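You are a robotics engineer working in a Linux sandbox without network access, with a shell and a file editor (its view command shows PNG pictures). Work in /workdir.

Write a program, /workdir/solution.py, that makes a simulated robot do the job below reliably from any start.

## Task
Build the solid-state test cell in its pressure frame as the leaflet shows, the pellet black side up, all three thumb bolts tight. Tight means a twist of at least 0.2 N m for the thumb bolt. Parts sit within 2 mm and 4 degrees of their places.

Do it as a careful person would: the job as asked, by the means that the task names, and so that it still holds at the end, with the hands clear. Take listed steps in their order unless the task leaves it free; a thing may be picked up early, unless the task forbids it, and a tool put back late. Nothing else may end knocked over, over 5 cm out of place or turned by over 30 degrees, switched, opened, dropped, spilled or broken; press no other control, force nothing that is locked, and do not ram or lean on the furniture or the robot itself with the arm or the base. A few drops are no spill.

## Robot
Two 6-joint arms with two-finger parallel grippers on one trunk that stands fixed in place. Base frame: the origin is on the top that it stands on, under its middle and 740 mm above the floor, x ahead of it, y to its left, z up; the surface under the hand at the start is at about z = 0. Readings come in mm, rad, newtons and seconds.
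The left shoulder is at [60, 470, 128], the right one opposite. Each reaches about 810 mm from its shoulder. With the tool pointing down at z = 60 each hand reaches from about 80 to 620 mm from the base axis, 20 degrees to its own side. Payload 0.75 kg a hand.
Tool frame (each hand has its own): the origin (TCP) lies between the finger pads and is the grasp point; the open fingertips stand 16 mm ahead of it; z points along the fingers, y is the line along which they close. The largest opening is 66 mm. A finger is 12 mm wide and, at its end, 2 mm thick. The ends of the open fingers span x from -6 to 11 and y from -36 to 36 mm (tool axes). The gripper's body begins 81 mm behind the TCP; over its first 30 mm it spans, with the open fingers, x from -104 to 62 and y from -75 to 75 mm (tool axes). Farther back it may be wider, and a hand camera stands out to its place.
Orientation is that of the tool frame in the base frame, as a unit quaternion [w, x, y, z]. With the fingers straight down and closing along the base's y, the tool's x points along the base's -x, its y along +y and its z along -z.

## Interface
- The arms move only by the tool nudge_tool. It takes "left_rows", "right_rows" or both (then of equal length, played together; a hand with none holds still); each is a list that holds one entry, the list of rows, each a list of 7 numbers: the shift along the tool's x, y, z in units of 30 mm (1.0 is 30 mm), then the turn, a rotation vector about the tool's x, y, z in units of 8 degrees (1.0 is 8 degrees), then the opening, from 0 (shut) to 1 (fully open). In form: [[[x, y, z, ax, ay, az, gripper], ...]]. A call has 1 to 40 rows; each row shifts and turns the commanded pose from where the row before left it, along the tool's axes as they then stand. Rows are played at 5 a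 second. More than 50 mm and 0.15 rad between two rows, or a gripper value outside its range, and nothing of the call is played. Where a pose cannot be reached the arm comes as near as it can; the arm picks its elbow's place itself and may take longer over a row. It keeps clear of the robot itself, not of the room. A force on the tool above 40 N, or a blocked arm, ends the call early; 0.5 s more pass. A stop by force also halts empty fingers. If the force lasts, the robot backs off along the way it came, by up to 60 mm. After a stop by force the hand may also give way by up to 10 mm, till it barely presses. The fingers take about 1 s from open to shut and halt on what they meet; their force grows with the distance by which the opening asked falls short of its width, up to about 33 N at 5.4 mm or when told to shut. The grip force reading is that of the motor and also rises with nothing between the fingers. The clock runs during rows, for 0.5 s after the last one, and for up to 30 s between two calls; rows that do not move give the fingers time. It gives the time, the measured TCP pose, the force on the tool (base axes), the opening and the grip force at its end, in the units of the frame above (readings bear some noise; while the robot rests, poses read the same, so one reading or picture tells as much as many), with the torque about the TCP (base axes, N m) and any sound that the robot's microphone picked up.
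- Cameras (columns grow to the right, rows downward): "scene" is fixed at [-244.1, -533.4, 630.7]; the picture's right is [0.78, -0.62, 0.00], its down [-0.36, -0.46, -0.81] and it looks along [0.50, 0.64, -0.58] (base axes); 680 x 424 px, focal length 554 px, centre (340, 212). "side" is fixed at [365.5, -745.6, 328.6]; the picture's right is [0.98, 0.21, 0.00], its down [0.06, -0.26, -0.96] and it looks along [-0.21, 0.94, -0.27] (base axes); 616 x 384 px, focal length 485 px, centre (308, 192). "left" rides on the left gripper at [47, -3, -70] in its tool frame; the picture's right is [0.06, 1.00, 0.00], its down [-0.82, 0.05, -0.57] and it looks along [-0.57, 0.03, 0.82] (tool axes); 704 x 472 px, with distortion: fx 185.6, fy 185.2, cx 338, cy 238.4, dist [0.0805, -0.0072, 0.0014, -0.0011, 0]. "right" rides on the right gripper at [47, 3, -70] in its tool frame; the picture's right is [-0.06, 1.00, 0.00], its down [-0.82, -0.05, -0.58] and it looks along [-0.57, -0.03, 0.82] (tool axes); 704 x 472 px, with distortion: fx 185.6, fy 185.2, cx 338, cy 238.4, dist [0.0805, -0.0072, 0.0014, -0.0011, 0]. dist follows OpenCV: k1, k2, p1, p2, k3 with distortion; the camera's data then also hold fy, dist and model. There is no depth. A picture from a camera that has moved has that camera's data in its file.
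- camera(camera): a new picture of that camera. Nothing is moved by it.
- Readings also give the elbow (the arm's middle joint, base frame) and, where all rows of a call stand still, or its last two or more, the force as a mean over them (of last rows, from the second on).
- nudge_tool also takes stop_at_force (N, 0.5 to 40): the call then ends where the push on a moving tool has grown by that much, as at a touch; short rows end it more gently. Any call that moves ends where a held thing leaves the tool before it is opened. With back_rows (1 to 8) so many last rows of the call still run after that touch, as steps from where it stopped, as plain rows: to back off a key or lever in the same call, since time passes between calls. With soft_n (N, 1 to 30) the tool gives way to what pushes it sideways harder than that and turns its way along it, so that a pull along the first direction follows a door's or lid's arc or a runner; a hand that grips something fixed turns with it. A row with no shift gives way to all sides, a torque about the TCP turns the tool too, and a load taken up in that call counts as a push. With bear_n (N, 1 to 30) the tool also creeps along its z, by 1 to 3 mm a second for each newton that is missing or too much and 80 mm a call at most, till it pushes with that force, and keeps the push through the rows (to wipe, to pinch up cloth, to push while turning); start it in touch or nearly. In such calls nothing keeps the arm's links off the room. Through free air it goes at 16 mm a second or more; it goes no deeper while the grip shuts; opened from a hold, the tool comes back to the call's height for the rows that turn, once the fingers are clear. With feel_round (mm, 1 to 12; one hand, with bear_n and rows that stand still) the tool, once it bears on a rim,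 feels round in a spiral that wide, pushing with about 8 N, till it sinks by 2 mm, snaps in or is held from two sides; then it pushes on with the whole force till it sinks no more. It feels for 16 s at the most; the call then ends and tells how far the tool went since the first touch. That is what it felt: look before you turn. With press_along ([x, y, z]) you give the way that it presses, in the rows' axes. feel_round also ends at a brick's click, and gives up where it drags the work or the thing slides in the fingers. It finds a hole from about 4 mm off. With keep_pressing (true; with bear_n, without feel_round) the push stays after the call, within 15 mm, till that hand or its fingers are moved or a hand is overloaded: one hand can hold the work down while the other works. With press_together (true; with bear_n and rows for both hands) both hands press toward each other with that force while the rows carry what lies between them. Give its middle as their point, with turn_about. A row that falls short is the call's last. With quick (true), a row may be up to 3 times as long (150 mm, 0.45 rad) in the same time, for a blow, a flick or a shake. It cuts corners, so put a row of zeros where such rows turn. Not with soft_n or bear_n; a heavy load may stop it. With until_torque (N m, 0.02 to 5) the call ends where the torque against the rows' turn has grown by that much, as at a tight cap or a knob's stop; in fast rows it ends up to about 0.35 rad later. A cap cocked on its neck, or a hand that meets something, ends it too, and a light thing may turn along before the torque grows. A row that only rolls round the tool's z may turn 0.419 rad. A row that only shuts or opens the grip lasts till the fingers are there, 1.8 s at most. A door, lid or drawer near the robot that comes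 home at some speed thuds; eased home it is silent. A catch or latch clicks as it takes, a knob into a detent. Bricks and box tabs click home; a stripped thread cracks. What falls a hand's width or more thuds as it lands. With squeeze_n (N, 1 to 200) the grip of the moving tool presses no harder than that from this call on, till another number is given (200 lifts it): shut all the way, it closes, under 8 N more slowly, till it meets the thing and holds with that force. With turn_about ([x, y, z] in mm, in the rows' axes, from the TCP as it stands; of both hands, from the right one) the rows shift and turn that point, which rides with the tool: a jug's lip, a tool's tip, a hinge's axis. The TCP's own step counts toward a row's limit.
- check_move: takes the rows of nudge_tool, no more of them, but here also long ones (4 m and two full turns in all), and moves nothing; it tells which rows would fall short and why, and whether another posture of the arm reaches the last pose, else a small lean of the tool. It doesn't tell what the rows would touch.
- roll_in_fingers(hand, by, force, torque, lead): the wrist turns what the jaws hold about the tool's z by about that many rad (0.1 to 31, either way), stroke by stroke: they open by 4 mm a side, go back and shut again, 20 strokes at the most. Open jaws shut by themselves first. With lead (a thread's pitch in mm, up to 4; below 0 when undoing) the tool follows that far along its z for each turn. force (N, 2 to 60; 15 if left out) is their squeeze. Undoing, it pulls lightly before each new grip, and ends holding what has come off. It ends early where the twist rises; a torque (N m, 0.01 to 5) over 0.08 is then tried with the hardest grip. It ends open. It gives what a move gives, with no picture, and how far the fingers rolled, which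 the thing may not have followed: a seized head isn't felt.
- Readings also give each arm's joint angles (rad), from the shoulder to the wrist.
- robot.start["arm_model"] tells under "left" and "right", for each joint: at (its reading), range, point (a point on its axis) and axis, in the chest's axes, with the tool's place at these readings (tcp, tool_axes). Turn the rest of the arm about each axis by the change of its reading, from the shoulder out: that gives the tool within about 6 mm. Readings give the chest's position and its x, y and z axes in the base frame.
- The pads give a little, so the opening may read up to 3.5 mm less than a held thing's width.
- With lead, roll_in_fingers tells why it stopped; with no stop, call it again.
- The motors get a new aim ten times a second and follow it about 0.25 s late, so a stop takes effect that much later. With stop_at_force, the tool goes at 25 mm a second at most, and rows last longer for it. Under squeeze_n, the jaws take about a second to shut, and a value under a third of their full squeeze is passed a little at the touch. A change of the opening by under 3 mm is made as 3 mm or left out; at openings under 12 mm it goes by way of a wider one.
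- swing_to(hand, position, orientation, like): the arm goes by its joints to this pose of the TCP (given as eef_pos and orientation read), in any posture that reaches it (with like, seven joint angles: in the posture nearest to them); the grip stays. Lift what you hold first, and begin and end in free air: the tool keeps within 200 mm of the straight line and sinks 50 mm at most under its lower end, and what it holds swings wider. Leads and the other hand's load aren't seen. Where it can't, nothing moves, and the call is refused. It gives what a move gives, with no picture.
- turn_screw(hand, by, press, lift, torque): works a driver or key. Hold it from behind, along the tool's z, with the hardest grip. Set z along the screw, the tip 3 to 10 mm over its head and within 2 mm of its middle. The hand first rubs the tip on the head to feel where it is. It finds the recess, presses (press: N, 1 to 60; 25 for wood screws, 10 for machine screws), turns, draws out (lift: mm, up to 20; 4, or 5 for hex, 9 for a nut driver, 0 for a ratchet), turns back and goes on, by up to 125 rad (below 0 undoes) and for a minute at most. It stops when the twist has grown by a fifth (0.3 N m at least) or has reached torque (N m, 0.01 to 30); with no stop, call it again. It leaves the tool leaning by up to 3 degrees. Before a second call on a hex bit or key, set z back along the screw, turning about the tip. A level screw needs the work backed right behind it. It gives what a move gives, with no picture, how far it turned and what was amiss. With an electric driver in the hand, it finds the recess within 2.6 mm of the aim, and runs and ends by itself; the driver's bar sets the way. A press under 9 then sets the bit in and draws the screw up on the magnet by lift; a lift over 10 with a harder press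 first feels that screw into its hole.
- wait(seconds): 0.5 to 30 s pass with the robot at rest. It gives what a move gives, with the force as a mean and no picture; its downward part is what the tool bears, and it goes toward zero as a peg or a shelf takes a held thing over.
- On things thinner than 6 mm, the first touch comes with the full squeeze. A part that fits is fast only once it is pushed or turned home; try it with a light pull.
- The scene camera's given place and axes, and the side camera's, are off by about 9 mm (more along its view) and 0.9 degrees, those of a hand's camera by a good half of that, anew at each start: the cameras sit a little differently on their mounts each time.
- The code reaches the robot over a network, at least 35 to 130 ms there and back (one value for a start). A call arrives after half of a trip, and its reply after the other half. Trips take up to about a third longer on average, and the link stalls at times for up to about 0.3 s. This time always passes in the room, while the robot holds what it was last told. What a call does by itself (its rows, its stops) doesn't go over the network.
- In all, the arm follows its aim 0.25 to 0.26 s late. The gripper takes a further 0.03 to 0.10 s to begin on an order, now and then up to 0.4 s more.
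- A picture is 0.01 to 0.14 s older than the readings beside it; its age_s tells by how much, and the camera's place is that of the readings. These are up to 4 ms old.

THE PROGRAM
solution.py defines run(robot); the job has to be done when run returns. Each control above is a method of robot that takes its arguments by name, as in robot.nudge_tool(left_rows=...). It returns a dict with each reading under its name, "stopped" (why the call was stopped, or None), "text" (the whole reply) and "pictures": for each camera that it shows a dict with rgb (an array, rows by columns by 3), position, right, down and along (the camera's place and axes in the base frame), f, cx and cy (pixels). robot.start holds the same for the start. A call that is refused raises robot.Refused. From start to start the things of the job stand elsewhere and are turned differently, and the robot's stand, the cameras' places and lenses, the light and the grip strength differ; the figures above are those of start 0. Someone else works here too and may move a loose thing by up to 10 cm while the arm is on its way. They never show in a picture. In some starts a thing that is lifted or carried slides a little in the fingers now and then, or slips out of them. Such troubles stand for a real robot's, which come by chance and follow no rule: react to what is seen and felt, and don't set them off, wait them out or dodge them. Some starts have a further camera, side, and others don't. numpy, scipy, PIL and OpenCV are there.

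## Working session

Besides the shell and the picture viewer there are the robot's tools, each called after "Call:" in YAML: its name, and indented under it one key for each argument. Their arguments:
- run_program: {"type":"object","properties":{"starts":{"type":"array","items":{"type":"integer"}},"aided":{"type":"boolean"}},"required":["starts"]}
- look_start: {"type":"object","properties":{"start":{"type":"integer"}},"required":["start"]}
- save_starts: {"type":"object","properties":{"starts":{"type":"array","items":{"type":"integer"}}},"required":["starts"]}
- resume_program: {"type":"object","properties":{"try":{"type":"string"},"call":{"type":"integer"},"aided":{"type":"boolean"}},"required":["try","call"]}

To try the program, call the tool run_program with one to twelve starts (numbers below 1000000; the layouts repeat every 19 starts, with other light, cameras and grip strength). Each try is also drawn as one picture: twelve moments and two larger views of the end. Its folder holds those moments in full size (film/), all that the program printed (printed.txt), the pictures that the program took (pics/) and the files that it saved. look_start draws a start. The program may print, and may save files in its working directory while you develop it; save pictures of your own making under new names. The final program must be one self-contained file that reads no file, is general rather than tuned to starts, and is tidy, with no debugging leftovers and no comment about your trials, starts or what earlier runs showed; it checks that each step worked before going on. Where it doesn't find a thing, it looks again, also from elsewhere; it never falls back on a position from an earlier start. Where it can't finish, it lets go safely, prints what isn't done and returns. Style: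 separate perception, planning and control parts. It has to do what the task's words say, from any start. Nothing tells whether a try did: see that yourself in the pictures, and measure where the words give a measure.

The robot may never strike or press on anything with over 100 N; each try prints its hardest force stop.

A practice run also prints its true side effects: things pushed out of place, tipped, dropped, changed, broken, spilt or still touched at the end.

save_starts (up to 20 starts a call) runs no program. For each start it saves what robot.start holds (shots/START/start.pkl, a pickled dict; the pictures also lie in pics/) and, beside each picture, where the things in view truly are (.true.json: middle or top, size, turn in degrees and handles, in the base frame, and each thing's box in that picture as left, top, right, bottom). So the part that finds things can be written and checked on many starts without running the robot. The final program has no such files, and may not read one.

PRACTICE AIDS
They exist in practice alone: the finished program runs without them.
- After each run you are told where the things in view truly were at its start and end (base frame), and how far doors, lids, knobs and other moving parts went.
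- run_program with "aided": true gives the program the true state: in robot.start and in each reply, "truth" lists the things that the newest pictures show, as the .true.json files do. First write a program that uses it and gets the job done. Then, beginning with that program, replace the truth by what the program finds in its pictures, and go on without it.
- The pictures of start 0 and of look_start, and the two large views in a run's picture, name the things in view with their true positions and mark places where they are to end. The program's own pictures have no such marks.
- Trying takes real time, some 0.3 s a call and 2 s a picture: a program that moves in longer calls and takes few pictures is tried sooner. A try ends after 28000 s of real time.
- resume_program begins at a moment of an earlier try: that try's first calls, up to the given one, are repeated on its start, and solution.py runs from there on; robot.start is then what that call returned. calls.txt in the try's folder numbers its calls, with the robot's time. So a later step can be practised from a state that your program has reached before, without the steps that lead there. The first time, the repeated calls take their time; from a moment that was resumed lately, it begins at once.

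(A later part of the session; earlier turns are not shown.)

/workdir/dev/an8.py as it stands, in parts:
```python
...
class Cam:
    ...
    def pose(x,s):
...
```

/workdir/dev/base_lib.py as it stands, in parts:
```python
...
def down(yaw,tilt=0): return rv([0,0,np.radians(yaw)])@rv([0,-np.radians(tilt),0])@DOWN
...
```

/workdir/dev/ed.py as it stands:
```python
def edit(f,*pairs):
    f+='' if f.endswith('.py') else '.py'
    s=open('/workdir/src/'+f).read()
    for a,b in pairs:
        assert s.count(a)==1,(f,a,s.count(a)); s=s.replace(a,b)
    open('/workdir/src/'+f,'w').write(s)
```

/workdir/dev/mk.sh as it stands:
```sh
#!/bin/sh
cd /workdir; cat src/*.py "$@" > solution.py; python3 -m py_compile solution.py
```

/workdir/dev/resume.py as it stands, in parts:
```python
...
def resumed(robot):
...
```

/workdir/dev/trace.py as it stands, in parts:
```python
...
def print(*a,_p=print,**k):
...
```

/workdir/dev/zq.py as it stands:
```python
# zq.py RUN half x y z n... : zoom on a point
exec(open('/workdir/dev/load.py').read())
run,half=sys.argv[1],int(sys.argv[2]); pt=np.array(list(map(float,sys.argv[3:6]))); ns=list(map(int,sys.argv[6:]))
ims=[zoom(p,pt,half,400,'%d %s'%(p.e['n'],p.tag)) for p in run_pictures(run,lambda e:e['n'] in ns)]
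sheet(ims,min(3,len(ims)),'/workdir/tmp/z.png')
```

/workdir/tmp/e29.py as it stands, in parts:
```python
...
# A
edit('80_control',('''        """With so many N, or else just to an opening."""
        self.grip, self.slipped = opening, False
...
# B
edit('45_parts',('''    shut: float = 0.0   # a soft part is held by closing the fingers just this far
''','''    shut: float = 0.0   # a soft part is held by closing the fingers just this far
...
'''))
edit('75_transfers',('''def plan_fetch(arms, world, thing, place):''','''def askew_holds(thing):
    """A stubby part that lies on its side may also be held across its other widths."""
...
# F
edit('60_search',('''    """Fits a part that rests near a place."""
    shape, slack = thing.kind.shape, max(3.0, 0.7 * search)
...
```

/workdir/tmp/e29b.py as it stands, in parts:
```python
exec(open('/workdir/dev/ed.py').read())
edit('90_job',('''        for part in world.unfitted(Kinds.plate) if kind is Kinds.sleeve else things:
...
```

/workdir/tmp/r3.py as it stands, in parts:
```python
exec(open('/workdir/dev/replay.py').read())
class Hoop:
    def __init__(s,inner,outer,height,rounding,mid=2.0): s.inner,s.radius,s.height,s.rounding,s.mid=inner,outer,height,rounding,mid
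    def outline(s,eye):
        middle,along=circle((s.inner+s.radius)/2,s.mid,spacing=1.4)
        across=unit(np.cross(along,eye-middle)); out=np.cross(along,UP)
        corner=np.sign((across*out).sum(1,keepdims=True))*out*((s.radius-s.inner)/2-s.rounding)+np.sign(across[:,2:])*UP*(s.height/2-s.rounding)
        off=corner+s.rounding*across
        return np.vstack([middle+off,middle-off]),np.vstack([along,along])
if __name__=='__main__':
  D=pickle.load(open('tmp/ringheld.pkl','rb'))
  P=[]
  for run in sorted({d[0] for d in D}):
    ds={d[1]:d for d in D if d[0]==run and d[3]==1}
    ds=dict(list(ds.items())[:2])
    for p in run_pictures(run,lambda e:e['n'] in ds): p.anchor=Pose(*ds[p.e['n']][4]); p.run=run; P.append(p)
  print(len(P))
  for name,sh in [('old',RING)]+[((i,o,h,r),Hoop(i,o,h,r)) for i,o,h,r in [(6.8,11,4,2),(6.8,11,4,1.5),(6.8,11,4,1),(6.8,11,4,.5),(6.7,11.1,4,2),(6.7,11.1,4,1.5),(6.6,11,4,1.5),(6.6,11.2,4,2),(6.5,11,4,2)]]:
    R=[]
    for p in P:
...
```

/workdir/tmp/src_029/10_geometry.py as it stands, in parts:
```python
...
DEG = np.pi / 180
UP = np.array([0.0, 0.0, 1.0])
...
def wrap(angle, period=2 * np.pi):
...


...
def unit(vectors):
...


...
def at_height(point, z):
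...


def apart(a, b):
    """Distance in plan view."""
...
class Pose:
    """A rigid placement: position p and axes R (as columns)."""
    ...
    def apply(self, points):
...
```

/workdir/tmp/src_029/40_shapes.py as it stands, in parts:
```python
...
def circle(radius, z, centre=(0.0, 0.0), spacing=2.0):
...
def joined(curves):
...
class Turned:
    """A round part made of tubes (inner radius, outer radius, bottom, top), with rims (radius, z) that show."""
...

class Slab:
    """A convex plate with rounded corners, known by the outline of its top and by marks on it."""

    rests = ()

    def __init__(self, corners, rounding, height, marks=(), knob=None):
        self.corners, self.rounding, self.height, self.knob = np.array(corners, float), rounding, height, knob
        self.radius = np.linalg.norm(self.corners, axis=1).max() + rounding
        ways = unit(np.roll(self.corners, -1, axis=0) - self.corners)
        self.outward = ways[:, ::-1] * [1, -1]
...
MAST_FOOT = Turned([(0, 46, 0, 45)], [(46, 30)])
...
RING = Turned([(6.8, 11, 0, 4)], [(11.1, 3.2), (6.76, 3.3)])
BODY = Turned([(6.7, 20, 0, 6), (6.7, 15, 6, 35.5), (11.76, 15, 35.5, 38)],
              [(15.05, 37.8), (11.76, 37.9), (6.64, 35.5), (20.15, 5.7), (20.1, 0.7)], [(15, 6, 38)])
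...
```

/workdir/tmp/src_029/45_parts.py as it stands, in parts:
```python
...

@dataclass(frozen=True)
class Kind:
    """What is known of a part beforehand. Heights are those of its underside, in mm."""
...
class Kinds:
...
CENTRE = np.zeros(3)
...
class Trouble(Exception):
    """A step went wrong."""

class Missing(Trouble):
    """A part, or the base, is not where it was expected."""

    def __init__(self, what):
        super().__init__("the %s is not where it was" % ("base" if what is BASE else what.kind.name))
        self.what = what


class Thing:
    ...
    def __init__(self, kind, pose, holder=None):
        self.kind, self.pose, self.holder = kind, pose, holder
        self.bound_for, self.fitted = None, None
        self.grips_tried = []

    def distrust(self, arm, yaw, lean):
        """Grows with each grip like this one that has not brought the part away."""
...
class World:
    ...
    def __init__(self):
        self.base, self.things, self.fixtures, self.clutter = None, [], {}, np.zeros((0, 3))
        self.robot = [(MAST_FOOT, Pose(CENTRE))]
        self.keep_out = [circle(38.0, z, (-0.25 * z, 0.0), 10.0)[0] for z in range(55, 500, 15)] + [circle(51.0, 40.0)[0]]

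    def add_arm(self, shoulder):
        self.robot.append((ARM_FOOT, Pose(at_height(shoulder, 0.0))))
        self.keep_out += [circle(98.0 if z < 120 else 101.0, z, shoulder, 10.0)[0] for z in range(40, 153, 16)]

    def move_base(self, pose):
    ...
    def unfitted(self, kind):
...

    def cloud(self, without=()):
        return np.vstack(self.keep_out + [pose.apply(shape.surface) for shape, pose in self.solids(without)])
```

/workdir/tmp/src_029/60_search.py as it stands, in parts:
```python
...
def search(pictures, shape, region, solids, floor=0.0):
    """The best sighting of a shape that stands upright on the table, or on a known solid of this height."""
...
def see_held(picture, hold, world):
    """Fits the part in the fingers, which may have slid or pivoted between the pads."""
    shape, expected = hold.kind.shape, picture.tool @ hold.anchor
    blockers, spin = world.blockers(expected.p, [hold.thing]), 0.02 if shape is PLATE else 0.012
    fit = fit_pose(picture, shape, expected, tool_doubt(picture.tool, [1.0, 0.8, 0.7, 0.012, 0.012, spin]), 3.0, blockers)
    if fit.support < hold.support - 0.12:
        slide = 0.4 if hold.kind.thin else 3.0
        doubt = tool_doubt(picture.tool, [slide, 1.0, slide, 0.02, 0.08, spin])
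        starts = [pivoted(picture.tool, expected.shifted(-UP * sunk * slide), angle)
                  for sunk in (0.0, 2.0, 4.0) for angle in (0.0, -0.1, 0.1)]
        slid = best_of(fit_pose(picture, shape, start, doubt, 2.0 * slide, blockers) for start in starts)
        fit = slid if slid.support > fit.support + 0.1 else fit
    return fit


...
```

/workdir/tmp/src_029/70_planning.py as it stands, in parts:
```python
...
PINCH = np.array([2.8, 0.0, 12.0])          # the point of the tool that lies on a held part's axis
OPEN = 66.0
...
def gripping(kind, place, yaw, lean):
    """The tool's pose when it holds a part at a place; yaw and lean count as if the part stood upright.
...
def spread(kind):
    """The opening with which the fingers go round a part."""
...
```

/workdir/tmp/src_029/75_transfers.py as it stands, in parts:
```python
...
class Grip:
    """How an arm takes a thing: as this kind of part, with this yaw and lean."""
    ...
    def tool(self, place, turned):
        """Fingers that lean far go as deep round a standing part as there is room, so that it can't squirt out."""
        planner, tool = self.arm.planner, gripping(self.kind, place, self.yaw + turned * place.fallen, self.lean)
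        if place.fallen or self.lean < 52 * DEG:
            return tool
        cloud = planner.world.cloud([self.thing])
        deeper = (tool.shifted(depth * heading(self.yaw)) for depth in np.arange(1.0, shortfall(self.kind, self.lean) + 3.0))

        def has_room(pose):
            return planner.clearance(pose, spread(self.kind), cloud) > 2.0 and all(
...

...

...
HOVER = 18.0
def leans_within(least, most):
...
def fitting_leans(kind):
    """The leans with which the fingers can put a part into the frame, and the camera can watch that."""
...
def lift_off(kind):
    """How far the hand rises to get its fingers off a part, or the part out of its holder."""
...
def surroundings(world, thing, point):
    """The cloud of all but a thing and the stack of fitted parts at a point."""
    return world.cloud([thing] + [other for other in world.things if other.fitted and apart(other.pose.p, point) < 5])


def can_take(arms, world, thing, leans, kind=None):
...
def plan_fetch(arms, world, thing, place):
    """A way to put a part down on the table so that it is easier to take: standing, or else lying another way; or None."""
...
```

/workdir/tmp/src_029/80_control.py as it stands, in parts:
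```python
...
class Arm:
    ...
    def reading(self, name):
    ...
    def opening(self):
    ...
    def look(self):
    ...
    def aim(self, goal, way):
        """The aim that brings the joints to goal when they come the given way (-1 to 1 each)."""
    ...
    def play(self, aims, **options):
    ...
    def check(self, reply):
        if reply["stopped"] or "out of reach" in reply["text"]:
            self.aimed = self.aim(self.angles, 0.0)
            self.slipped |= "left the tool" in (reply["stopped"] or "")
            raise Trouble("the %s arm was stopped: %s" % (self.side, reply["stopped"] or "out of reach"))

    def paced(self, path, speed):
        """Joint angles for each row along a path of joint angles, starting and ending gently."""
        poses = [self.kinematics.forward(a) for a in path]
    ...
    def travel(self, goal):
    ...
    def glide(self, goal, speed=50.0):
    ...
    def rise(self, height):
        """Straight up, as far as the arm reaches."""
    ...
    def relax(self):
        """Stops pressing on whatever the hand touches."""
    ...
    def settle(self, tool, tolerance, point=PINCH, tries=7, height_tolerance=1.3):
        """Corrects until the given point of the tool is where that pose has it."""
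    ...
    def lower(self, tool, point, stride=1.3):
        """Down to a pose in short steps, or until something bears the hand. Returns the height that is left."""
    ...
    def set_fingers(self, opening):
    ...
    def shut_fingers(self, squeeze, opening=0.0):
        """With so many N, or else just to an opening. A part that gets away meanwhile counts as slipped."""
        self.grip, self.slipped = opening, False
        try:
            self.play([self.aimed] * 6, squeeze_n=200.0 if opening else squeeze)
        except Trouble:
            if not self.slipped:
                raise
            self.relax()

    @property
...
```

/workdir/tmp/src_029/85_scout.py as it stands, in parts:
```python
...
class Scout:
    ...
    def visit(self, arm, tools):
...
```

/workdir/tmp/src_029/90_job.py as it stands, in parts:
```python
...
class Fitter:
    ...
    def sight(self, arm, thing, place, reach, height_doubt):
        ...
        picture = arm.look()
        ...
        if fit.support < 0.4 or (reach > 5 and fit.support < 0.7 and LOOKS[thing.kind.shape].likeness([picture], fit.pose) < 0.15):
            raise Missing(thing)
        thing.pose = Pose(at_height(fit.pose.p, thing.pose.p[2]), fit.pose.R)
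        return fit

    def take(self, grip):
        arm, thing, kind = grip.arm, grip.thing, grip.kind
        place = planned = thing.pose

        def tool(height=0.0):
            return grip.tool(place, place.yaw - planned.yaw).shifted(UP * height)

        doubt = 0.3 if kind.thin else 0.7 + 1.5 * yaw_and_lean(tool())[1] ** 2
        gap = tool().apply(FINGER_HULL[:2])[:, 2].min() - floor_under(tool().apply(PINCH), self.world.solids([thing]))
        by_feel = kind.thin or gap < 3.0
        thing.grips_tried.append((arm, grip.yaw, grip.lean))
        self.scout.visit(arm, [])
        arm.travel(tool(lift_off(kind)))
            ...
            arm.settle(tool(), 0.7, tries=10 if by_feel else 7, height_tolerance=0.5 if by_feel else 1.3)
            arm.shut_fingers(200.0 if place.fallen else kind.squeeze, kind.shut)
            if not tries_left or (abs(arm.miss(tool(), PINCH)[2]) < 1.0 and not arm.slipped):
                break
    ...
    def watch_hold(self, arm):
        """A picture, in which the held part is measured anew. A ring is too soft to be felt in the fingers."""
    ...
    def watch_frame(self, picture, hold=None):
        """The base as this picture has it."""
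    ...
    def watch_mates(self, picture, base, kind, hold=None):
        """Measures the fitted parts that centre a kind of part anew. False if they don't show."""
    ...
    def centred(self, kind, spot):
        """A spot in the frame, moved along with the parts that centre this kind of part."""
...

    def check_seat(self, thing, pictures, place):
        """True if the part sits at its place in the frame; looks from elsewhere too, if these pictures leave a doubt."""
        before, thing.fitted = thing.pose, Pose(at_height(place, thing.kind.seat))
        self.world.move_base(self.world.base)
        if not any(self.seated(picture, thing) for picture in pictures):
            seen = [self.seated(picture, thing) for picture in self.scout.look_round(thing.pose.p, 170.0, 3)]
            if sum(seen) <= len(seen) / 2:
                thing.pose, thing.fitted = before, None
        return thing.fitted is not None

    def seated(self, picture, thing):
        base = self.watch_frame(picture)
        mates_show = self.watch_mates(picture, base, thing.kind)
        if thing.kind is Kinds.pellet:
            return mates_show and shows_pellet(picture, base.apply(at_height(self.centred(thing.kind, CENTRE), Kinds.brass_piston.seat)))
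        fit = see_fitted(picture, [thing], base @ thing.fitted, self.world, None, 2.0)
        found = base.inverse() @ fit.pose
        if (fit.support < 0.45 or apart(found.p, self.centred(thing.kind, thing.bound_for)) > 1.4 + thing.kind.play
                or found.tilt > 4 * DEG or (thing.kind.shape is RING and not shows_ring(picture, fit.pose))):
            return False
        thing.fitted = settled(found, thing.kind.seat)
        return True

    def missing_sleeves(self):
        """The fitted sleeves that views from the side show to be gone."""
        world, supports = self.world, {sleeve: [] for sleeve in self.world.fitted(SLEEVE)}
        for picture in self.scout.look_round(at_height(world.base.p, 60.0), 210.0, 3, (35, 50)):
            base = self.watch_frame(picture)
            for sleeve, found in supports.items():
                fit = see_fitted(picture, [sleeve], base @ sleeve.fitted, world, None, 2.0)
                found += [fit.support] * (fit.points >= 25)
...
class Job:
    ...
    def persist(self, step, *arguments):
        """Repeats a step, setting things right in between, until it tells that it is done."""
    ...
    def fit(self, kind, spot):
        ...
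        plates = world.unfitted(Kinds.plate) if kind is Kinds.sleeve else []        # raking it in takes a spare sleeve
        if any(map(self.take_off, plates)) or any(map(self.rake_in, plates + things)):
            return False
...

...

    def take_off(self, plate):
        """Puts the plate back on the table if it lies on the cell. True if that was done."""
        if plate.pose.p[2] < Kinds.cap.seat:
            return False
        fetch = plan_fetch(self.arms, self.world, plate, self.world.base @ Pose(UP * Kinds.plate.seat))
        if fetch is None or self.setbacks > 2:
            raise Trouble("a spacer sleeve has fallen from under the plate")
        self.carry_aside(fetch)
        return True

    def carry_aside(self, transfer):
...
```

Call:
resume_program:
  try: "029_start98"
  call: 199

```text
start 98: the program ran to its end; ended at 680 s after 324 calls; force stops 0; side effects: none; picture: runs/033_start98/film.png
truly, at the start (base frame, mm): pressure frame base middle [225.0, 6.0, 11.0], turned 49.0 degrees; white insulator cup middle [320.0, 415.0, 7.0], turned -26.0 degrees; steel piston middle [211.0, 314.0, 19.0], turned -75.0 degrees; seal ring middle [363.0, 198.0, 24.0], turned -99.0 degrees; cell body middle [195.0, 160.0, 19.0], turned 62.0 degrees; steel jacket middle [362.0, 51.0, 12.0], turned -13.0 degrees; cell pellet middle [370.0, 242.0, 25.0], turned -99.0 degrees; seal ring middle [355.0, 153.0, 24.0], turned -99.0 degrees; brass piston middle [526.0, 305.0, 12.0], turned 107.0 degrees; black insulator cap middle [358.0, -66.0, 7.0], turned -93.0 degrees; pressure plate middle [69.0, -268.0, 14.0], turned 82.0 degrees; spacer sleeve middle [272.0, -136.0, 54.0], turned -113.0 degrees; spacer sleeve middle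 [252.0, -184.0, 54.0], turned -113.0 degrees; spacer sleeve middle [231.0, -232.0, 54.0], turned -113.0 degrees; thumb bolt middle [315.0, -155.0, 63.0], turned -113.0 degrees; thumb bolt middle [296.0, -204.0, 63.0], turned -113.0 degrees
truly, at the end (base frame, mm): pressure frame base middle [225.0, 6.0, 11.0], turned 49.0 degrees; white insulator cup middle [225.0, 6.0, 24.0], turned -57.0 degrees; steel piston middle [225.0, 7.0, 46.0], turned -105.0 degrees; seal ring middle [362.0, 199.0, 24.0], turned -100.0 degrees; cell body middle [195.0, 160.0, 19.0], turned 62.0 degrees; steel jacket middle [362.0, 51.0, 12.0], turned -13.0 degrees; cell pellet middle [369.0, 243.0, 25.0], turned -100.0 degrees; seal ring middle [354.0, 154.0, 24.0], turned -102.0 degrees; brass piston middle [526.0, 305.0, 12.0], turned 107.0 degrees; black insulator cap middle [358.0, -66.0, 7.0], turned -93.0 degrees; pressure plate middle [69.0, -268.0, 14.0], turned 82.0 degrees; spacer sleeve middle [272.0, -136.0, 54.0], turned -113.0 degrees; spacer sleeve middle [252.0, -184.0, 54.0], turned -113.0 degrees; spacer sleeve middle [231.0, -232.0, 54.0], turned -113.0 degrees; thumb bolt middle [315.0, -155.0, 63.0], turned -113.0 degrees; thumb bolt middle [296.0, -204.0, 63.0], turned -113.0 degrees
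A 20.9,shut3 : S20.8/30.8>21.4/5.6 z1.1 | 21.4/3.5>21.4/3.5 z-1.6 | 21.5/3.5>21.5/3.0 z0.2 | 21.5/3.4>21.5/3.8 z-0.0 | 21.4/3.2>21.4/3.8 z1.6 | 21.4/3.0>21.4/3.2 z-1.2 | 21.5/3.0>21.5/3.2 z0.1 | 21.5/3.2>21.5/3.6 z-0.7
B shut3,shut3 : 21.5/3.6>21.5/3.6 z2.1 | 21.4/3.8>21.4/3.6 z-1.8 | 21.5/2.6>21.5/2.6 z-1.8 | 21.4/3.8>21.4/4.2 z-2.0 | 21.4/3.1>21.4/3.6 z-0.7 | 21.4/4.0>21.4/3.4 z-0.8 | 21.4/3.9>21.4/3.9 z0.3 | 21.4/3.9>21.4/3.5 z-0.6
C 24.6,21.2 : 21.6/0.5 z0.3 | 21.6/0.3 z-1.5 | 21.6/0.1 z-2.2 | 20.6/30.5 z-1.8 | 21.6/0.2 z1.5 | 21.6/0.0 z-0.6 | 21.6/0.6 z0.5 | 21.6/0.8 z-2.4
D 21.15 : 21.6/0.1 z0.9 | S20.6/31.2 z-1.4 | 21.6/0.2 z0.2 | 21.5/3.3 z-1.8 | 21.6/0.1 z0.6 | 21.6/0.2 z-1.3 | 21.6/0.2 z0.4 | 21.6/0.2 z1.5
E 20.9,20.9 : 21.5/3.1>21.5/2.8 z0.5 | S20.6/31.0>20.6/31.0 z-1.8 | 21.5/3.0>21.5/2.3 z-0.4 | 21.4/3.1>21.4/2.9 z0.4 | 21.5/2.8>21.5/3.1 z1.3 | 21.5/3.0>21.5/3.1 z-1.7 | 21.5/2.8>21.5/3.0 z0.6 | 21.5/2.7>21.5/2.7 z-1.4
F 25,shut3 : 21.4/3.5 z-0.4 | 21.5/3.0 z-1.9 | 21.4/3.8 z0.9 | 21.4/3.3 z-1.6 | 21.4/4.3 z0.0 | 21.4/3.6 z-1.9 | 21.4/3.7 z0.0 | 21.4/3.5 z-0.3
G shut2 : 21.4/3.8 z-1.7 | 21.4/3.8 z-1.8 | 21.4/3.9 z1.5 | 21.4/3.1 z-2.4 | 21.4/3.8 z-0.7 | 21.4/3.0 z-0.6 | 21.4/4.0 z0.2 | 21.4/3.7 z-0.5
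```

```bash
cd /workdir; cat > tmp/e1.py <<'E'
exec(open('/workdir/dev/ed.py').read())
edit('40_shapes',
('''class Slab:
''','''class Hoop:
    """A ring with rounded edges, known by its silhouette."""

    def __init__(self, inner, outer, height, rounding):
        self.radius, self.rounding = outer, rounding
        self.middle = circle((inner + outer) / 2, height / 2, spacing=1.4)
        self.square = np.array([outer - inner, height]) / 2 - rounding

    def outline(self, eye):
        points, tangents = self.middle
        across, out = unit(np.cross(tangents, eye - points)), np.cross(tangents, UP)
        offsets = self.rounding * across + sum(half * way * np.sign((across * way).sum(axis=1, keepdims=True))
                                               for half, way in zip(self.square, (out, UP)))
        return joined([(points + offsets, tangents), (points - offsets, tangents)])


class Slab:
'''),
('''BODY = Turned([(6.7, 20''','''RING_ALOFT = Hoop(6.8, 11.0, 4.0, 1.2)
BODY = Turned([(6.7, 20'''))
edit('60_search',
('''    blockers, spin = world.blockers(expected.p, [hold.thing]), 0.02''','''    if shape is RING and abs(expected.p[2] - hold.kind.seat) > 4.0:
        shape = RING_ALOFT
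    blockers, spin = world.blockers(expected.p, [hold.thing]), 0.02'''))
edit('45_parts',
('''class Missing(Trouble):''','''class OutOfReach(Trouble):
    """An arm has fallen short of its aim."""


class Missing(Trouble):'''),
('''        self.grips_tried = []

''','''        self.grips_tried, self.berth = [], 0.0      # for this part the hand keeps that much farther from its arm's foot

'''),
('''        self.robot = [(MAST_FOOT, Pose(CENTRE))]
        self.keep_out = [circle(38.0, z, (-0.25 * z, 0.0), 10.0)[0] for z in range(55, 500, 15)] + [circle(51.0, 40.0)[0]]
''','''        self.robot, self.keep_out = [(MAST_FOOT, Pose(CENTRE))], []
        self.mast = [circle(38.0, z, (-0.25 * z, 0.0), 10.0)[0] for z in range(55, 500, 15)] + [circle(51.0, 40.0)[0]]
'''),
('''        self.keep_out += [circle(98.0 if z < 120 else 101.0, z, shoulder, 10.0)[0] for z in range(40, 153, 16)]
''','''        self.keep_out += [(98.0 if z < 120 else 101.0, z, shoulder) for z in range(40, 153, 16)]
'''),
('''    def cloud(self, without=()):
        return np.vstack(self.keep_out + [pose''','''    def cloud(self, without=(), berth=0.0):
        """Points on all that a hand has to keep clear of."""
        feet = [circle(radius + berth, z, shoulder, 10.0)[0] for radius, z, shoulder in self.keep_out]
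        return np.vstack(self.mast + feet + [pose'''))
edit('75_transfers',
('cloud = planner.world.cloud([self.thing])\n        deeper','cloud = planner.world.cloud([self.thing], self.thing.berth)\n        deeper'),
('''    return world.cloud([thing] + [other for other in world.things if other.fitted and apart(other.pose.p, point) < 5])''',
'''    stack = [other for other in world.things if other.fitted and apart(other.pose.p, point) < 5]
    return world.cloud([thing] + stack, thing.berth)'''))
edit('80_control',
('''        if reply["stopped"] or "out of reach" in reply["text"]:
            self.aimed = self.aim(self.angles, 0.0)
            self.slipped |= "left the tool" in (reply["stopped"] or "")
            raise Trouble("the %s arm was stopped: %s" % (self.side, reply["stopped"] or "out of reach"))
''','''        if reply["stopped"] or "out of reach" in reply["text"]:
            self.aimed = self.aim(self.angles, 0.0)
            if not reply["stopped"]:
                raise OutOfReach("the %s arm has fallen short" % self.side)
            self.slipped |= "left the tool" in reply["stopped"]
            raise Trouble("the %s arm was stopped: %s" % (self.side, reply["stopped"]))
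'''),
('''        """With so many N, or else just to an opening. A part that gets away meanwhile counts as slipped."""
        self.grip, self.slipped = opening, False
        try:
            self.play([self.aimed] * 6, squeeze_n=200.0 if opening else squeeze)
        except Trouble:
            if not self.slipped:
                raise
            self.relax()
''','''        """With so many N at most. A part that gets away meanwhile counts as slipped."""
        self.grip, self.slipped = opening, False
        try:
            self.play([self.aimed] * 6, squeeze_n=squeeze)
        except Trouble:
            if not self.slipped:
                raise
            self.relax()

    def pinch(self, squeeze, opening):
        """Holds a soft part lightly. The first touch may come with the full squeeze, which is then eased."""
        self.shut_fingers(200.0, opening)
        if not 1.0 < self.reading("finger_force") < 10.0:
            self.shut_fingers(squeeze)
        self.slipped |= self.reading("finger_force") > 10.0
'''))
edit('90_job',
('''    def take(self, grip):
        arm, thing, kind''','''    def take(self, grip):
        try:
            self.grasp(grip)
        except OutOfReach:
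            grip.thing.berth += 4.0
            raise
        grip.arm.rise(lift_off(grip.kind))
        if grip.kind.shape is RING:
            self.watch_hold(grip.arm)

    def grasp(self, grip):
        arm, thing, kind'''),
('''            arm.shut_fingers(200.0 if place.fallen else kind.squeeze, kind.shut)
''','''            if kind.shut:
                arm.pinch(kind.squeeze, kind.shut)
            else:
                arm.shut_fingers(200.0 if place.fallen else kind.squeeze)
'''),
('''            raise Missing(thing)
        arm.rise(lift_off(kind))
        if kind.shape is RING:
            self.watch_hold(arm)
''','''            raise Missing(thing)
'''),
('''    def check_seat(self, thing, pictures, place):
        """True if''','''    def check_seat(self, thing, pictures, place):
        """True if the part sits at its place in the frame. A ring that may have stuck on the stem is helped down."""
        if self.shows_seated(thing, pictures, place):
            return True
        return thing.kind is Kinds.lower_ring and any(
            self.shows_seated(thing, [self.comb(grip)], place) for grip in plan_combing(self.arms, self.world, thing))

    def comb(self, grip):
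        """Runs the fingertips down beside the piston's stem. Returns a picture from above, after that."""
        arm, kind = grip.arm, grip.kind

        def tool(height):
            stem = self.world.base.apply(at_height(self.centred(kind, CENTRE), height))
            return gripping(kind, Pose(stem), grip.yaw, grip.lean)

        self.scout.visit(arm, [])
        arm.travel(tool(kind.entry + HOVER))
        picture = arm.look()
        self.watch_mates(picture, self.watch_frame(picture), kind)
        arm.set_fingers(17.5)
        arm.glide(tool(kind.entry + 8.0), 30.0)
        arm.settle(tool(kind.entry + 7.0), 0.7)
        arm.lower(tool(kind.seat + RING.height + 1.5), PINCH, 2.0)
        arm.set_fingers(spread(kind))
        arm.rise(lift_off(kind))
        arm.set_fingers(OPEN)
        return arm.look()

    def shows_seated(self, thing, pictures, place):
        """True if'''),
('''        if any(map(self.take_off, plates)) or any(''','''        if any(map(self.fetch_plate, plates)) or any('''),
('''    def take_off(self, plate):
        """Puts the plate back on the table if it lies on the cell. True if that was done."""
        if plate.pose.p[2] < Kinds.cap.seat:
            return False
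        fetch = plan_fetch(self.arms, self.world, plate, self.world.base @ Pose(UP * Kinds.plate.seat))
        if fetch is None or self.setbacks > 2:
            raise Trouble("a spacer sleeve has fallen from under the plate")
        self.carry_aside(fetch)
        return True
''','''    def fetch_plate(self, plate):
        """Puts the plate where it is easy to take, if it lies on the cell or is hard to get at. True if that was done."""
        on_cell = plate.pose.p[2] > Kinds.cap.seat
        if not on_cell and can_take(self.arms, self.world, plate, fitting_leans(plate.kind)):
            return False
        fetch = plan_fetch(self.arms, self.world, plate, self.world.base @ Pose(UP * Kinds.plate.seat))
        if on_cell and (fetch is None or self.setbacks > 2):
            raise Trouble("a spacer sleeve has fallen from under the plate")
        if fetch is not None:
            self.carry_aside(fetch)
        return fetch is not None
'''))
edit('75_transfers',
('''@dataclass
class Raking:''','''def plan_combing(arms, world, ring):
    """Grips round the ring's seat, across one another, with which the fingertips can push it down the stem."""
    kind, seat = ring.kind, world.base @ Pose(UP * ring.kind.seat)
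    cloud, grips = surroundings(world, ring, seat.p), []
    ways = [(cost, Grip(arm, ring, kind, yaw, lean)) for arm in arms for lean in leans_within(-8, 8)
            for cost, yaw in arm.planner.grips(kind, seat, lean, kind.entry - kind.seat + HOVER, cloud)]
    for _, grip in sorted(ways, key=lambda way: way[0]):
        if all(abs(wrap(grip.yaw - other.yaw, np.pi)) > 70 * DEG for other in grips):
            grips.append(grip)
    return grips[::-1]


@dataclass
class Raking:'''))
E
python3 tmp/e1.py; sed -i 's/^    shut: float = 0.0 .*/    shut: float = 0.0   # a soft part is held by closing the fingers just this far/' src/45_parts.py; grep -n "keep_out" src/*.py dev/*.py | cut -c1-150
python3 - <<'E'
import pickle
L,M=pickle.load(open('/workdir/runs/029_start104/log.pkl','rb'))
print([(m[0],m[6]) for m in M if 559<m[6]<568])
E
```

```text
src/45_parts.py:91:        self.robot, self.keep_out = [(MAST_FOOT, Pose(CENTRE))], []
src/45_parts.py:96:        self.keep_out += [(98.0 if z < 120 else 101.0, z, shoulder) for z in range(40, 153, 16)]
src/45_parts.py:127:        feet = [circle(radius + berth, z, shoulder, 10.0)[0] for radius, z, shoulder in self.keep_out]
dev/an48.py:9:                cl=[(min(arm_clearance(arm.kinematics,t,np.vstack([p.apply(s.surface),[[0,0,900]]])) for t in r.tools()),round(s.radius)
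[('swing', 559.1), ('swing', 559.9), ('swing', 561.9), ('swing', 562.7), ('play', 563.9), ('play', 565.7), ('swing', 566.5), ('play', 567.8)]
```

```bash
cd /workdir; python3 dev/resume.py 029_start104 566.6 > tmp/state.py
cat > tmp/exp.py <<'E'
def run(robot):
    j,e=resumed(robot); ring=j.world.unfitted(Kinds.lower_ring)[0]; ring.bound_for=CENTRE
    print('seated',j.fitter.check_seat(ring,[],CENTRE))
    j.to_fit=j.to_fit[3:]
    for kind,spot in j.to_fit[:4]: j.persist(j.fit,kind,spot)
E
cat tmp/state.py tmp/exp.py > tmp/exp_all.py; sh dev/mk.sh tmp/exp_all.py dev/trace.py
```

```text
(no output)
```

Call:
resume_program:
  try: "029_start104"
  call: 416

```text
start 104: the program ran to its end; ended at 924 s after 324 calls; force stops 0; side effects: none; picture: runs/034_start104/film.png
truly, at the start (base frame, mm): pressure frame base middle [154.0, -108.0, 11.0], turned -153.0 degrees; white insulator cup middle [-72.0, -84.0, 7.0], turned -56.0 degrees; steel piston middle [-20.0, 182.0, 19.0], turned -12.0 degrees; seal ring middle [271.0, 113.0, 24.0], turned -123.0 degrees; cell body middle [112.0, 31.0, 19.0], turned 114.0 degrees; steel jacket middle [292.0, -43.0, 12.0], turned -162.0 degrees; cell pellet middle [295.0, 150.0, 25.0], turned -123.0 degrees; seal ring middle [246.0, 74.0, 24.0], turned -123.0 degrees; brass piston middle [466.0, 100.0, 12.0], turned 166.0 degrees; black insulator cap middle [357.0, -233.0, 7.0], turned 158.0 degrees; pressure plate middle [4.0, -306.0, 14.0], turned -52.0 degrees; spacer sleeve middle [254.0, -355.0, 54.0], turned -102.0 degrees; spacer sleeve middle [244.0, -406.0, 54.0], turned -102.0 degrees; spacer sleeve middle [233.0, -457.0, 54.0], turned -102.0 degrees; thumb bolt middle [300.0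, -365.0, 63.0], turned -102.0 degrees; thumb bolt middle [291.0, -418.0, 63.0], turned -102.0 degrees
truly, at the end (base frame, mm): pressure frame base middle [154.0, -108.0, 11.0], turned -153.0 degrees; white insulator cup middle [154.0, -108.0, 24.0], turned -40.0 degrees; steel piston middle [155.0, -108.0, 46.0], turned 179.0 degrees; seal ring middle [154.0, -110.0, 82.0], turned -96.0 degrees; cell body middle [155.0, -108.0, 62.0], turned 145.0 degrees; steel jacket middle [155.0, -108.0, 61.0], turned 140.0 degrees; cell pellet middle [154.0, -108.0, 68.0], turned -79.0 degrees; seal ring middle [155.0, -108.0, 41.0], turned -46.0 degrees; brass piston middle [466.0, 100.0, 12.0], turned 166.0 degrees; black insulator cap middle [357.0, -233.0, 7.0], turned 158.0 degrees; pressure plate middle [4.0, -306.0, 14.0], turned -52.0 degrees; spacer sleeve middle [254.0, -355.0, 54.0], turned -112.0 degrees; spacer sleeve middle [244.0, -406.0, 54.0], turned -101.0 degrees; spacer sleeve middle [233.0, -457.0, 54.0], turned -101.0 degrees; thumb bolt middle [299.0, -365.0, 63.0], turned -101.0 degrees; thumb bolt middle [291.0, -417.0, 63.0], turned -101.0 degrees
seated True
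```

```bash
cd /workdir; cut -c1-260 runs/034_start104/notes.txt | grep -v '  base'
```

```text
 586   fitted steel piston [0.02, 0.42, 27.1] 0.06 0.61 96
 586   fitted lower seal ring [0.2, 1.99, 39.18] 0.08 0.36 34
 586   fitted steel piston [0.62, 0.73, 26.85] 0.04 0.79 102
 586   fitted lower seal ring [-0.5, 2.3, 38.96] 0.08 0.38 35
 586   fitted steel piston [0.33, 0.58, 26.77] 0.1 0.66 90
 586   fitted lower seal ring [-4.73, -0.14, 38.71] 0.11 0.3 40
 590   fitted steel piston [0.09, -0.06, 26.69] 0.27 0.72 91
 615   fitted steel piston [0.21, 0.15, 26.65] 0.17 0.82 89
 615   fitted lower seal ring [-0.08, 0.47, 38.83] 0.19 0.99 24
 615 SEAT lower seal ring True
 615 TAKE cell body left -20 [113.03, 29.86, 0.0] 0
 629   loose #6 [0.81, -1.03, -0.41] 0.91 194 [0.18, 0.24, 0.25]
 634   loose #7 [-0.0, 0.3, -0.08] 0.87 180 
 637   loose #8 [-0.05, -0.3, 0.1] 0.89 137 
 639   hold [-5.46, 0.01, 33.52] 28.9 13.7
 643   held #9 [0.14, 0.04, -0.17] [0.02, 0.17, 0.01] 0.88 138 z 84.23
 643   fitted steel piston [0.09, -1.09, 26.91] 0.07 0.8 10
 666   feed 22.0 26 end -22.5(-0.5,0.4)5N | 6.7(0.4,-0.1)1 1.4(0.1,0.8)-1 4.1(0.2,-0.1)-2 2.9(-0.2,-0.1)-0 2.2(0.2,-0.7)0 1.3(-0.2,0.4)-2 -3.0(-0.1,0.5)1 -4.8(0.2,-0.1)0 -4.7(-0.1,0.9)-1 -5.8(0.3,0.3)-0 -7.7(0.4,-0.0)0 -9.8(0.1,-0.7)1 -12.8(-0.1,0.2)-0 -13.5(0
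 666   held #10 [-0.07, 0.0, 0.3] [-0.04, 0.06, -0.01] 0.9 138 z 42.15
 666   fitted steel piston [0.16, 0.18, 27.13] 0.1 0.0 0
 672   fitted steel piston [0.13, 0.15, 26.86] 0.03 0.0 0
 672   fitted cell body [0.51, 0.21, 42.48] 0.17 0.89 194
 672 SEAT cell body True
 672 TAKE steel jacket right 0 [294.24, -45.67, 0.0] 0
 684   loose #12 [0.17, -0.02, 0.11] 0.67 158 [-0.83, 0.0, -0.03]
 689   loose #13 [-0.33, 0.19, 0.66] 0.61 158 
 692   loose #14 [0.77, -0.2, 0.38] 0.72 126 
 694   hold [4.84, 0.17, 23.66] 39.4 17.3
 700   held #15 [-0.18, -0.11, 0.32] [0.1, -0.1, -0.0] 0.87 127 z 97.95
 700   fitted cell body [0.78, -0.28, 43.25] 0.05 0.84 98
 722   feed 32.0 26 end -32.1(0.5,1.0)6N | 0.8(0.9,-0.5)-0 1.9(0.9,-0.5)-2 2.0(-0.2,-0.1)-2 0.7(-0.1,-0.0)0 -0.2(-0.0,0.4)-0 -0.3(-0.0,0.4)-0 -1.4(0.0,-0.2)-0 -3.5(0.1,-0.6)-1 -3.7(0.3,0.3)-1 -5.8(0.1,-0.3)0 -7.6(0.1,-0.4)-1 -9.8(0.3,0.3)1 -11.6(0.5,0.7)-0 -13
 722   held #16 [0.16, -0.02, 0.07] [0.38, 0.78, -0.0] 0.75 74 z 49.07
 722   fitted cell body [0.18, -0.5, 42.63] 0.02 0.92 124
 728   fitted cell body [0.21, -0.95, 42.72] 0.08 0.95 132
 728   fitted steel jacket [0.02, -1.15, 49.44] 0.26 0.75 108
 728 SEAT steel jacket True
 728 TAKE pellet left 0 [296.9, 147.21, 22.0] 0
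 741   loose #18 [0.99, 1.45, -0.02] 0.89 52 [-0.89, 0.11, -0.1]
 757   floor 0.25 4.7
 759   loose #19 [0.1, -0.23, -0.03] 0.94 50 
 765   loose #20 [-0.27, -0.27, 0.03] 1.0 21 
 767   hold [2.8, -0.05, 18.65] 12.2 3.2
 767 SET DOWN [330.0, 50.0, 0.0] 0.0
 770   held #21 [-0.2, 0.0, 0.15] [-0.02, -0.18, -0.0] 0.96 21 z 17.64
 779   floor -0.52 4.5
 785 TAKE pellet right 8 [329.97, 50.1, 0.0] 0
 799   loose #22 [0.5, -0.47, -0.09] 0.86 52 [-0.85, 0.12, -0.12]
 815   floor -0.3 5.0
 816   loose #23 [0.11, 0.06, -0.03] 0.9 50 
 845   loose #24 [-0.14, 0.53, 0.0] 0.95 23 
 848   hold [2.84, 0.06, 19.71] 12.0 9.5
 855   held #25 [0.12, 0.09, 0.02] [-0.03, -0.17, 0.0] 1.0 23 z 93.88
 855   fitted cell body [0.28, -0.57, 42.97] 0.17 0.7 258
 865   feed 2.4 11 end -2.9(-0.9,-0.9)3N | 1.0(0.6,-1.0)0 2.0(0.5,-1.0)-2 2.2(0.7,0.0)0 2.2(0.7,0.0)1 2.1(-0.5,-0.0)0 2.2(-0.5,-0.0)1 2.2(-0.5,-0.0)0 2.2(-0.5,-0.0)0 -0.0(0.3,-0.5)0 -0.4(-0.5,0.2)0 -2.9(-0.9,-0.9)3
 865   held #26 [0.18, -0.06, -0.23] [0.04, -0.1, -0.01] 1.0 15 z 75.99
 865   fitted cell body [0.43, -0.36, 43.13] 0.11 0.71 209
 869   drop_in True 0.0
 873   fitted cell body [0.64, -0.37, 42.37] 0.17 0.79 332
 873 SEAT pellet True
 873 TAKE upper seal ring right 16 [273.89, 109.89, 22.0] 0
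 878   loose #28 [0.62, 0.79, -0.1] 0.92 65 [-0.46, 0.93, 0.6]
 886   floor -0.77 6.4
 891   loose #29 [0.42, 1.42, -0.2] 0.83 64 
 897 STOP stopped in row 5 (right hand): the held thing left the tool; the commanded pose is now the measured one
 899   loose #30 [0.56, 1.1, 0.11] 0.79 51 
 902   held #31 [0.2, -0.11, -0.39] [0.05, -0.32, -0.02] 1.0 65 z 57.51
 902   hold [1.83, -0.08, 17.99] 21.4 5.3
 909   held #32 [0.0, 0.04, 0.1] [0.06, -0.1, -0.02] 0.99 65 z 99.05
 909   fitted cell body [0.77, -0.34, 42.89] 0.23 0.79 290
 917   feed 1.4 9 end -0.7(0.5,0.2)5N | 3.5(0.9,0.9)2 2.8(0.4,-0.5)-1 2.9(0.2,-0.3)-0 1.7(0.3,1.0)1 1.2(0.2,0.7)1 -0.8(-0.0,-1.0)5 -0.7(0.2,-0.0)4 -0.7(0.2,0.3)4 -0.7(0.5,0.2)5
 917   held #33 [0.82, 0.09, 0.43] [-0.17, 0.26, 0.05] 0.63 52 z 79.78
 917   fitted cell body [-0.03, -0.55, 42.97] 0.19 0.71 199
 924   fitted cell body [-0.57, -0.13, 42.84] 0.22 0.76 266
 924   fitted upper seal ring [0.68, 0.85, 78.38] 0.15 0.79 65
 924 SEAT upper seal ring True
 924 END
```

```bash
cd /workdir; cat > tmp/u1.py <<'E'
import glob,re,numpy as np
for f in sorted(glob.glob('runs/02[3-9]_start*/notes.txt'))+['runs/034_start104/notes.txt']:
    L=open(f).read().split('\n'); out=[]; body=None; lean=None
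    for i,l in enumerate(L):
        v=lambda:np.array(eval(re.search(r'\[.*?\]',l).group()))
        if 'TAKE upper' in l: lean=l.split()[6]
        if 'fitted cell body' in l: body=v()
        if 'fitted upper seal' in l: d=v()-body; out.append('%.1f(s%s,t%s)'%(np.hypot(*d[:2]),l.split()[-2],l.split()[-3]))
        if 'feed 1.4' in l: out.append('f')
        if 'feed 11.5' in l: out.append('B'+l.split()[5].split('(')[0])
    if out: print(f[5:-10].replace('_start',':'),lean,' '.join(out))
E
python3 tmp/u1.py | awk '{printf "%s || ",$0; if(NR%3==0)print ""}'; echo; python3 dev/zq.py 034_start104 30 154 -108 81 32 33 34 2>&1 | tail -1
```

```text
023:41 0 3.2(s0.98,t0.03) B-1.6 B-1.7 B-1.3 B-1.8 B-2.0 B-1.2 B-1.6 B-1.4 B-1.4 B-2.1 B-1.5 B-1.7 B-1.8 B-1.6 B-1.8 B-1.7 B-1.6 B-1.2 B-12.8 || 023:50 -8 1.3(s0.86,t0.03) B-1.4 B-1.2 B-12.7 || 023:53 0 3.5(s0.92,t0.14) B-1.9 B-1.7 B-1.5 B-2.2 B-1.1 B-1.6 B-1.6 B-1.3 B-1.1 B-1.9 B-1.4 B-1.3 B-1.4 B-1.8 B-1.5 B-1.6 B-1.5 B-1.4 B-1.4 B-1.3 B-1.6 B-1.5 B-1.4 B-1.3 B-1.2 B-1.8 B-1.1 B-1.3 B-2.0 B-1.9 B-1.5 B-1.8 B-1.5 B-1.5 B-1.8 B-2.0 B-1.9 B-1.3 B-1.7 B-1.5 B-1.4 B-1.4 B-1.4 B-1.8 B-1.6 B-1.6 B-1.5 B-1.3 B-1.3 B-1.8 B-1.4 B-1.6 B-1.3 B-1.1 B-1.6 B-2.0 B-1.5 B-2.0 B-1.6 B-1.5 B-1.2 B-2.0 B-2.0 B-1.7 B-1.9 B-1.1 B-1.7 B-1.3 B-1.9 B-1.9 B-1.5 B-1.4 B-1.6 B-1.0 B-2.1 B-1.8 B-1.9 || 
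023:54 0 0.2(s0.8,t0.07) B-3.7 B-0.9 B-0.8 B-4.2 B-3.8 B-4.3 B-4.0 B-0.7 B-3.8 B-0.8 B-3.9 B-0.9 B-0.4 B-0.5 B-3.8 B-4.2 B-0.9 B-5.0 B-0.5 B-3.8 B-4.2 B-3.9 B-0.4 B-0.7 B-0.7 B-1.3 B-0.0 B-1.3 B-0.5 B-0.7 B-4.0 B0.0 B-0.9 B-1.5 B-4.0 B-3.9 B-3.7 B-4.4 B-4.0 B-4.2 B-0.6 B-4.2 B-0.9 B-4.5 B-3.9 B-4.1 B-0.9 B-3.9 B-4.1 B-3.9 B-4.0 B-0.5 B-4.3 B-3.8 B-4.1 B-0.8 B-4.2 B-0.6 B-3.7 B-0.3 B-4.4 B-3.8 B-0.6 B-3.8 B-0.6 B-4.2 B-1.0 B-1.1 B-4.4 B-3.9 B-3.9 B-4.2 B-3.8 B-4.0 B0.7 B-3.6 B-4.3 || 025:59 0 f 0.9(s0.81,t0.04) B-12.6 || 025:60 -8 f f f f 0.7(s0.86,t0.06) B-12.6 || 
025:64 0 f f 1.0(s0.89,t0.07) B-12.1 || 025:68 -4 f 0.6(s0.74,t0.02) B-12.6 || 025:72 0 f 0.8(s0.62,t0.03) B-12.7 || 
025:74 -16 f 0.7(s0.64,t0.03) B-13.1 || 027:76 0 f 1.0(s0.94,t0.04) B-12.8 || 027:77 8 f 0.7(s0.93,t0.01) B-12.7 || 
027:80 8 f 0.2(s0.89,t0.03) B-12.2 || 027:81 0 f 0.8(s0.96,t0.05) B-12.4 || 027:83 0 f 1.2(s0.96,t0.04) B-12.6 || 
027:85 16 f 0.7(s0.98,t0.13) B-12.3 || 027:86 0 f 0.8(s0.94,t0.04) || 027:88 -8 f 0.5(s0.89,t0.13) B-12.1 || 
027:89 0 f 0.6(s0.93,t0.08) B-12.0 || 028:105 0 f 1.7(s0.96,t0.18) B-12.2 || 028:106 -4 f 0.4(s0.88,t0.13) B-12.7 || 
028:107 -8 f f 0.3(s0.88,t0.04) B-12.8 || 028:110 0 f 0.6(s0.9,t0.04) || 028:112 16 f f 0.9(s0.94,t0.17) B-0.9 B-12.7 || 
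028:78 0 f 0.6(s0.98,t0.09) B-12.6 || 028:79 0 f 0.3(s0.91,t0.08) B-13.3 || 028:82 0 f 0.6(s0.82,t0.02) || 
028:84 -4 f 0.6(s0.82,t0.1) B-12.7 || 028:90 0 f 0.4(s0.89,t0.04) B-12.7 || 028:92 0 f 0.7(s0.9,t0.06) B-12.7 || 
028:94 4 f 0.4(s0.91,t0.07) B-12.9 || 029:101 0 f 1.1(s0.96,t0.02) B-12.5 || 029:103 -4 f 1.1(s0.93,t0.06) B-12.3 || 
029:111 0 f 0.8(s0.94,t0.03) B-12.7 || 029:124 0 f 0.9(s0.93,t0.06) B-13.2 || 029:125 -4 f 0.3(s0.92,t0.14) B-1.3 B-12.2 || 
029:126 -8 f 0.5(s0.95,t0.08) B-12.1 || 029:129 0 f 0.6(s0.86,t0.05) B-13.0 || 029:131 16 f f f f f f f 0.8(s0.94,t0.16) B-11.8 || 
029:95 0 f 0.6(s0.93,t0.1) B-12.8 || 029:99 8 f 1.9(s0.81,t0.08) B-12.5 || 034:104 16 f 1.6(s0.79,t0.15) || 
```

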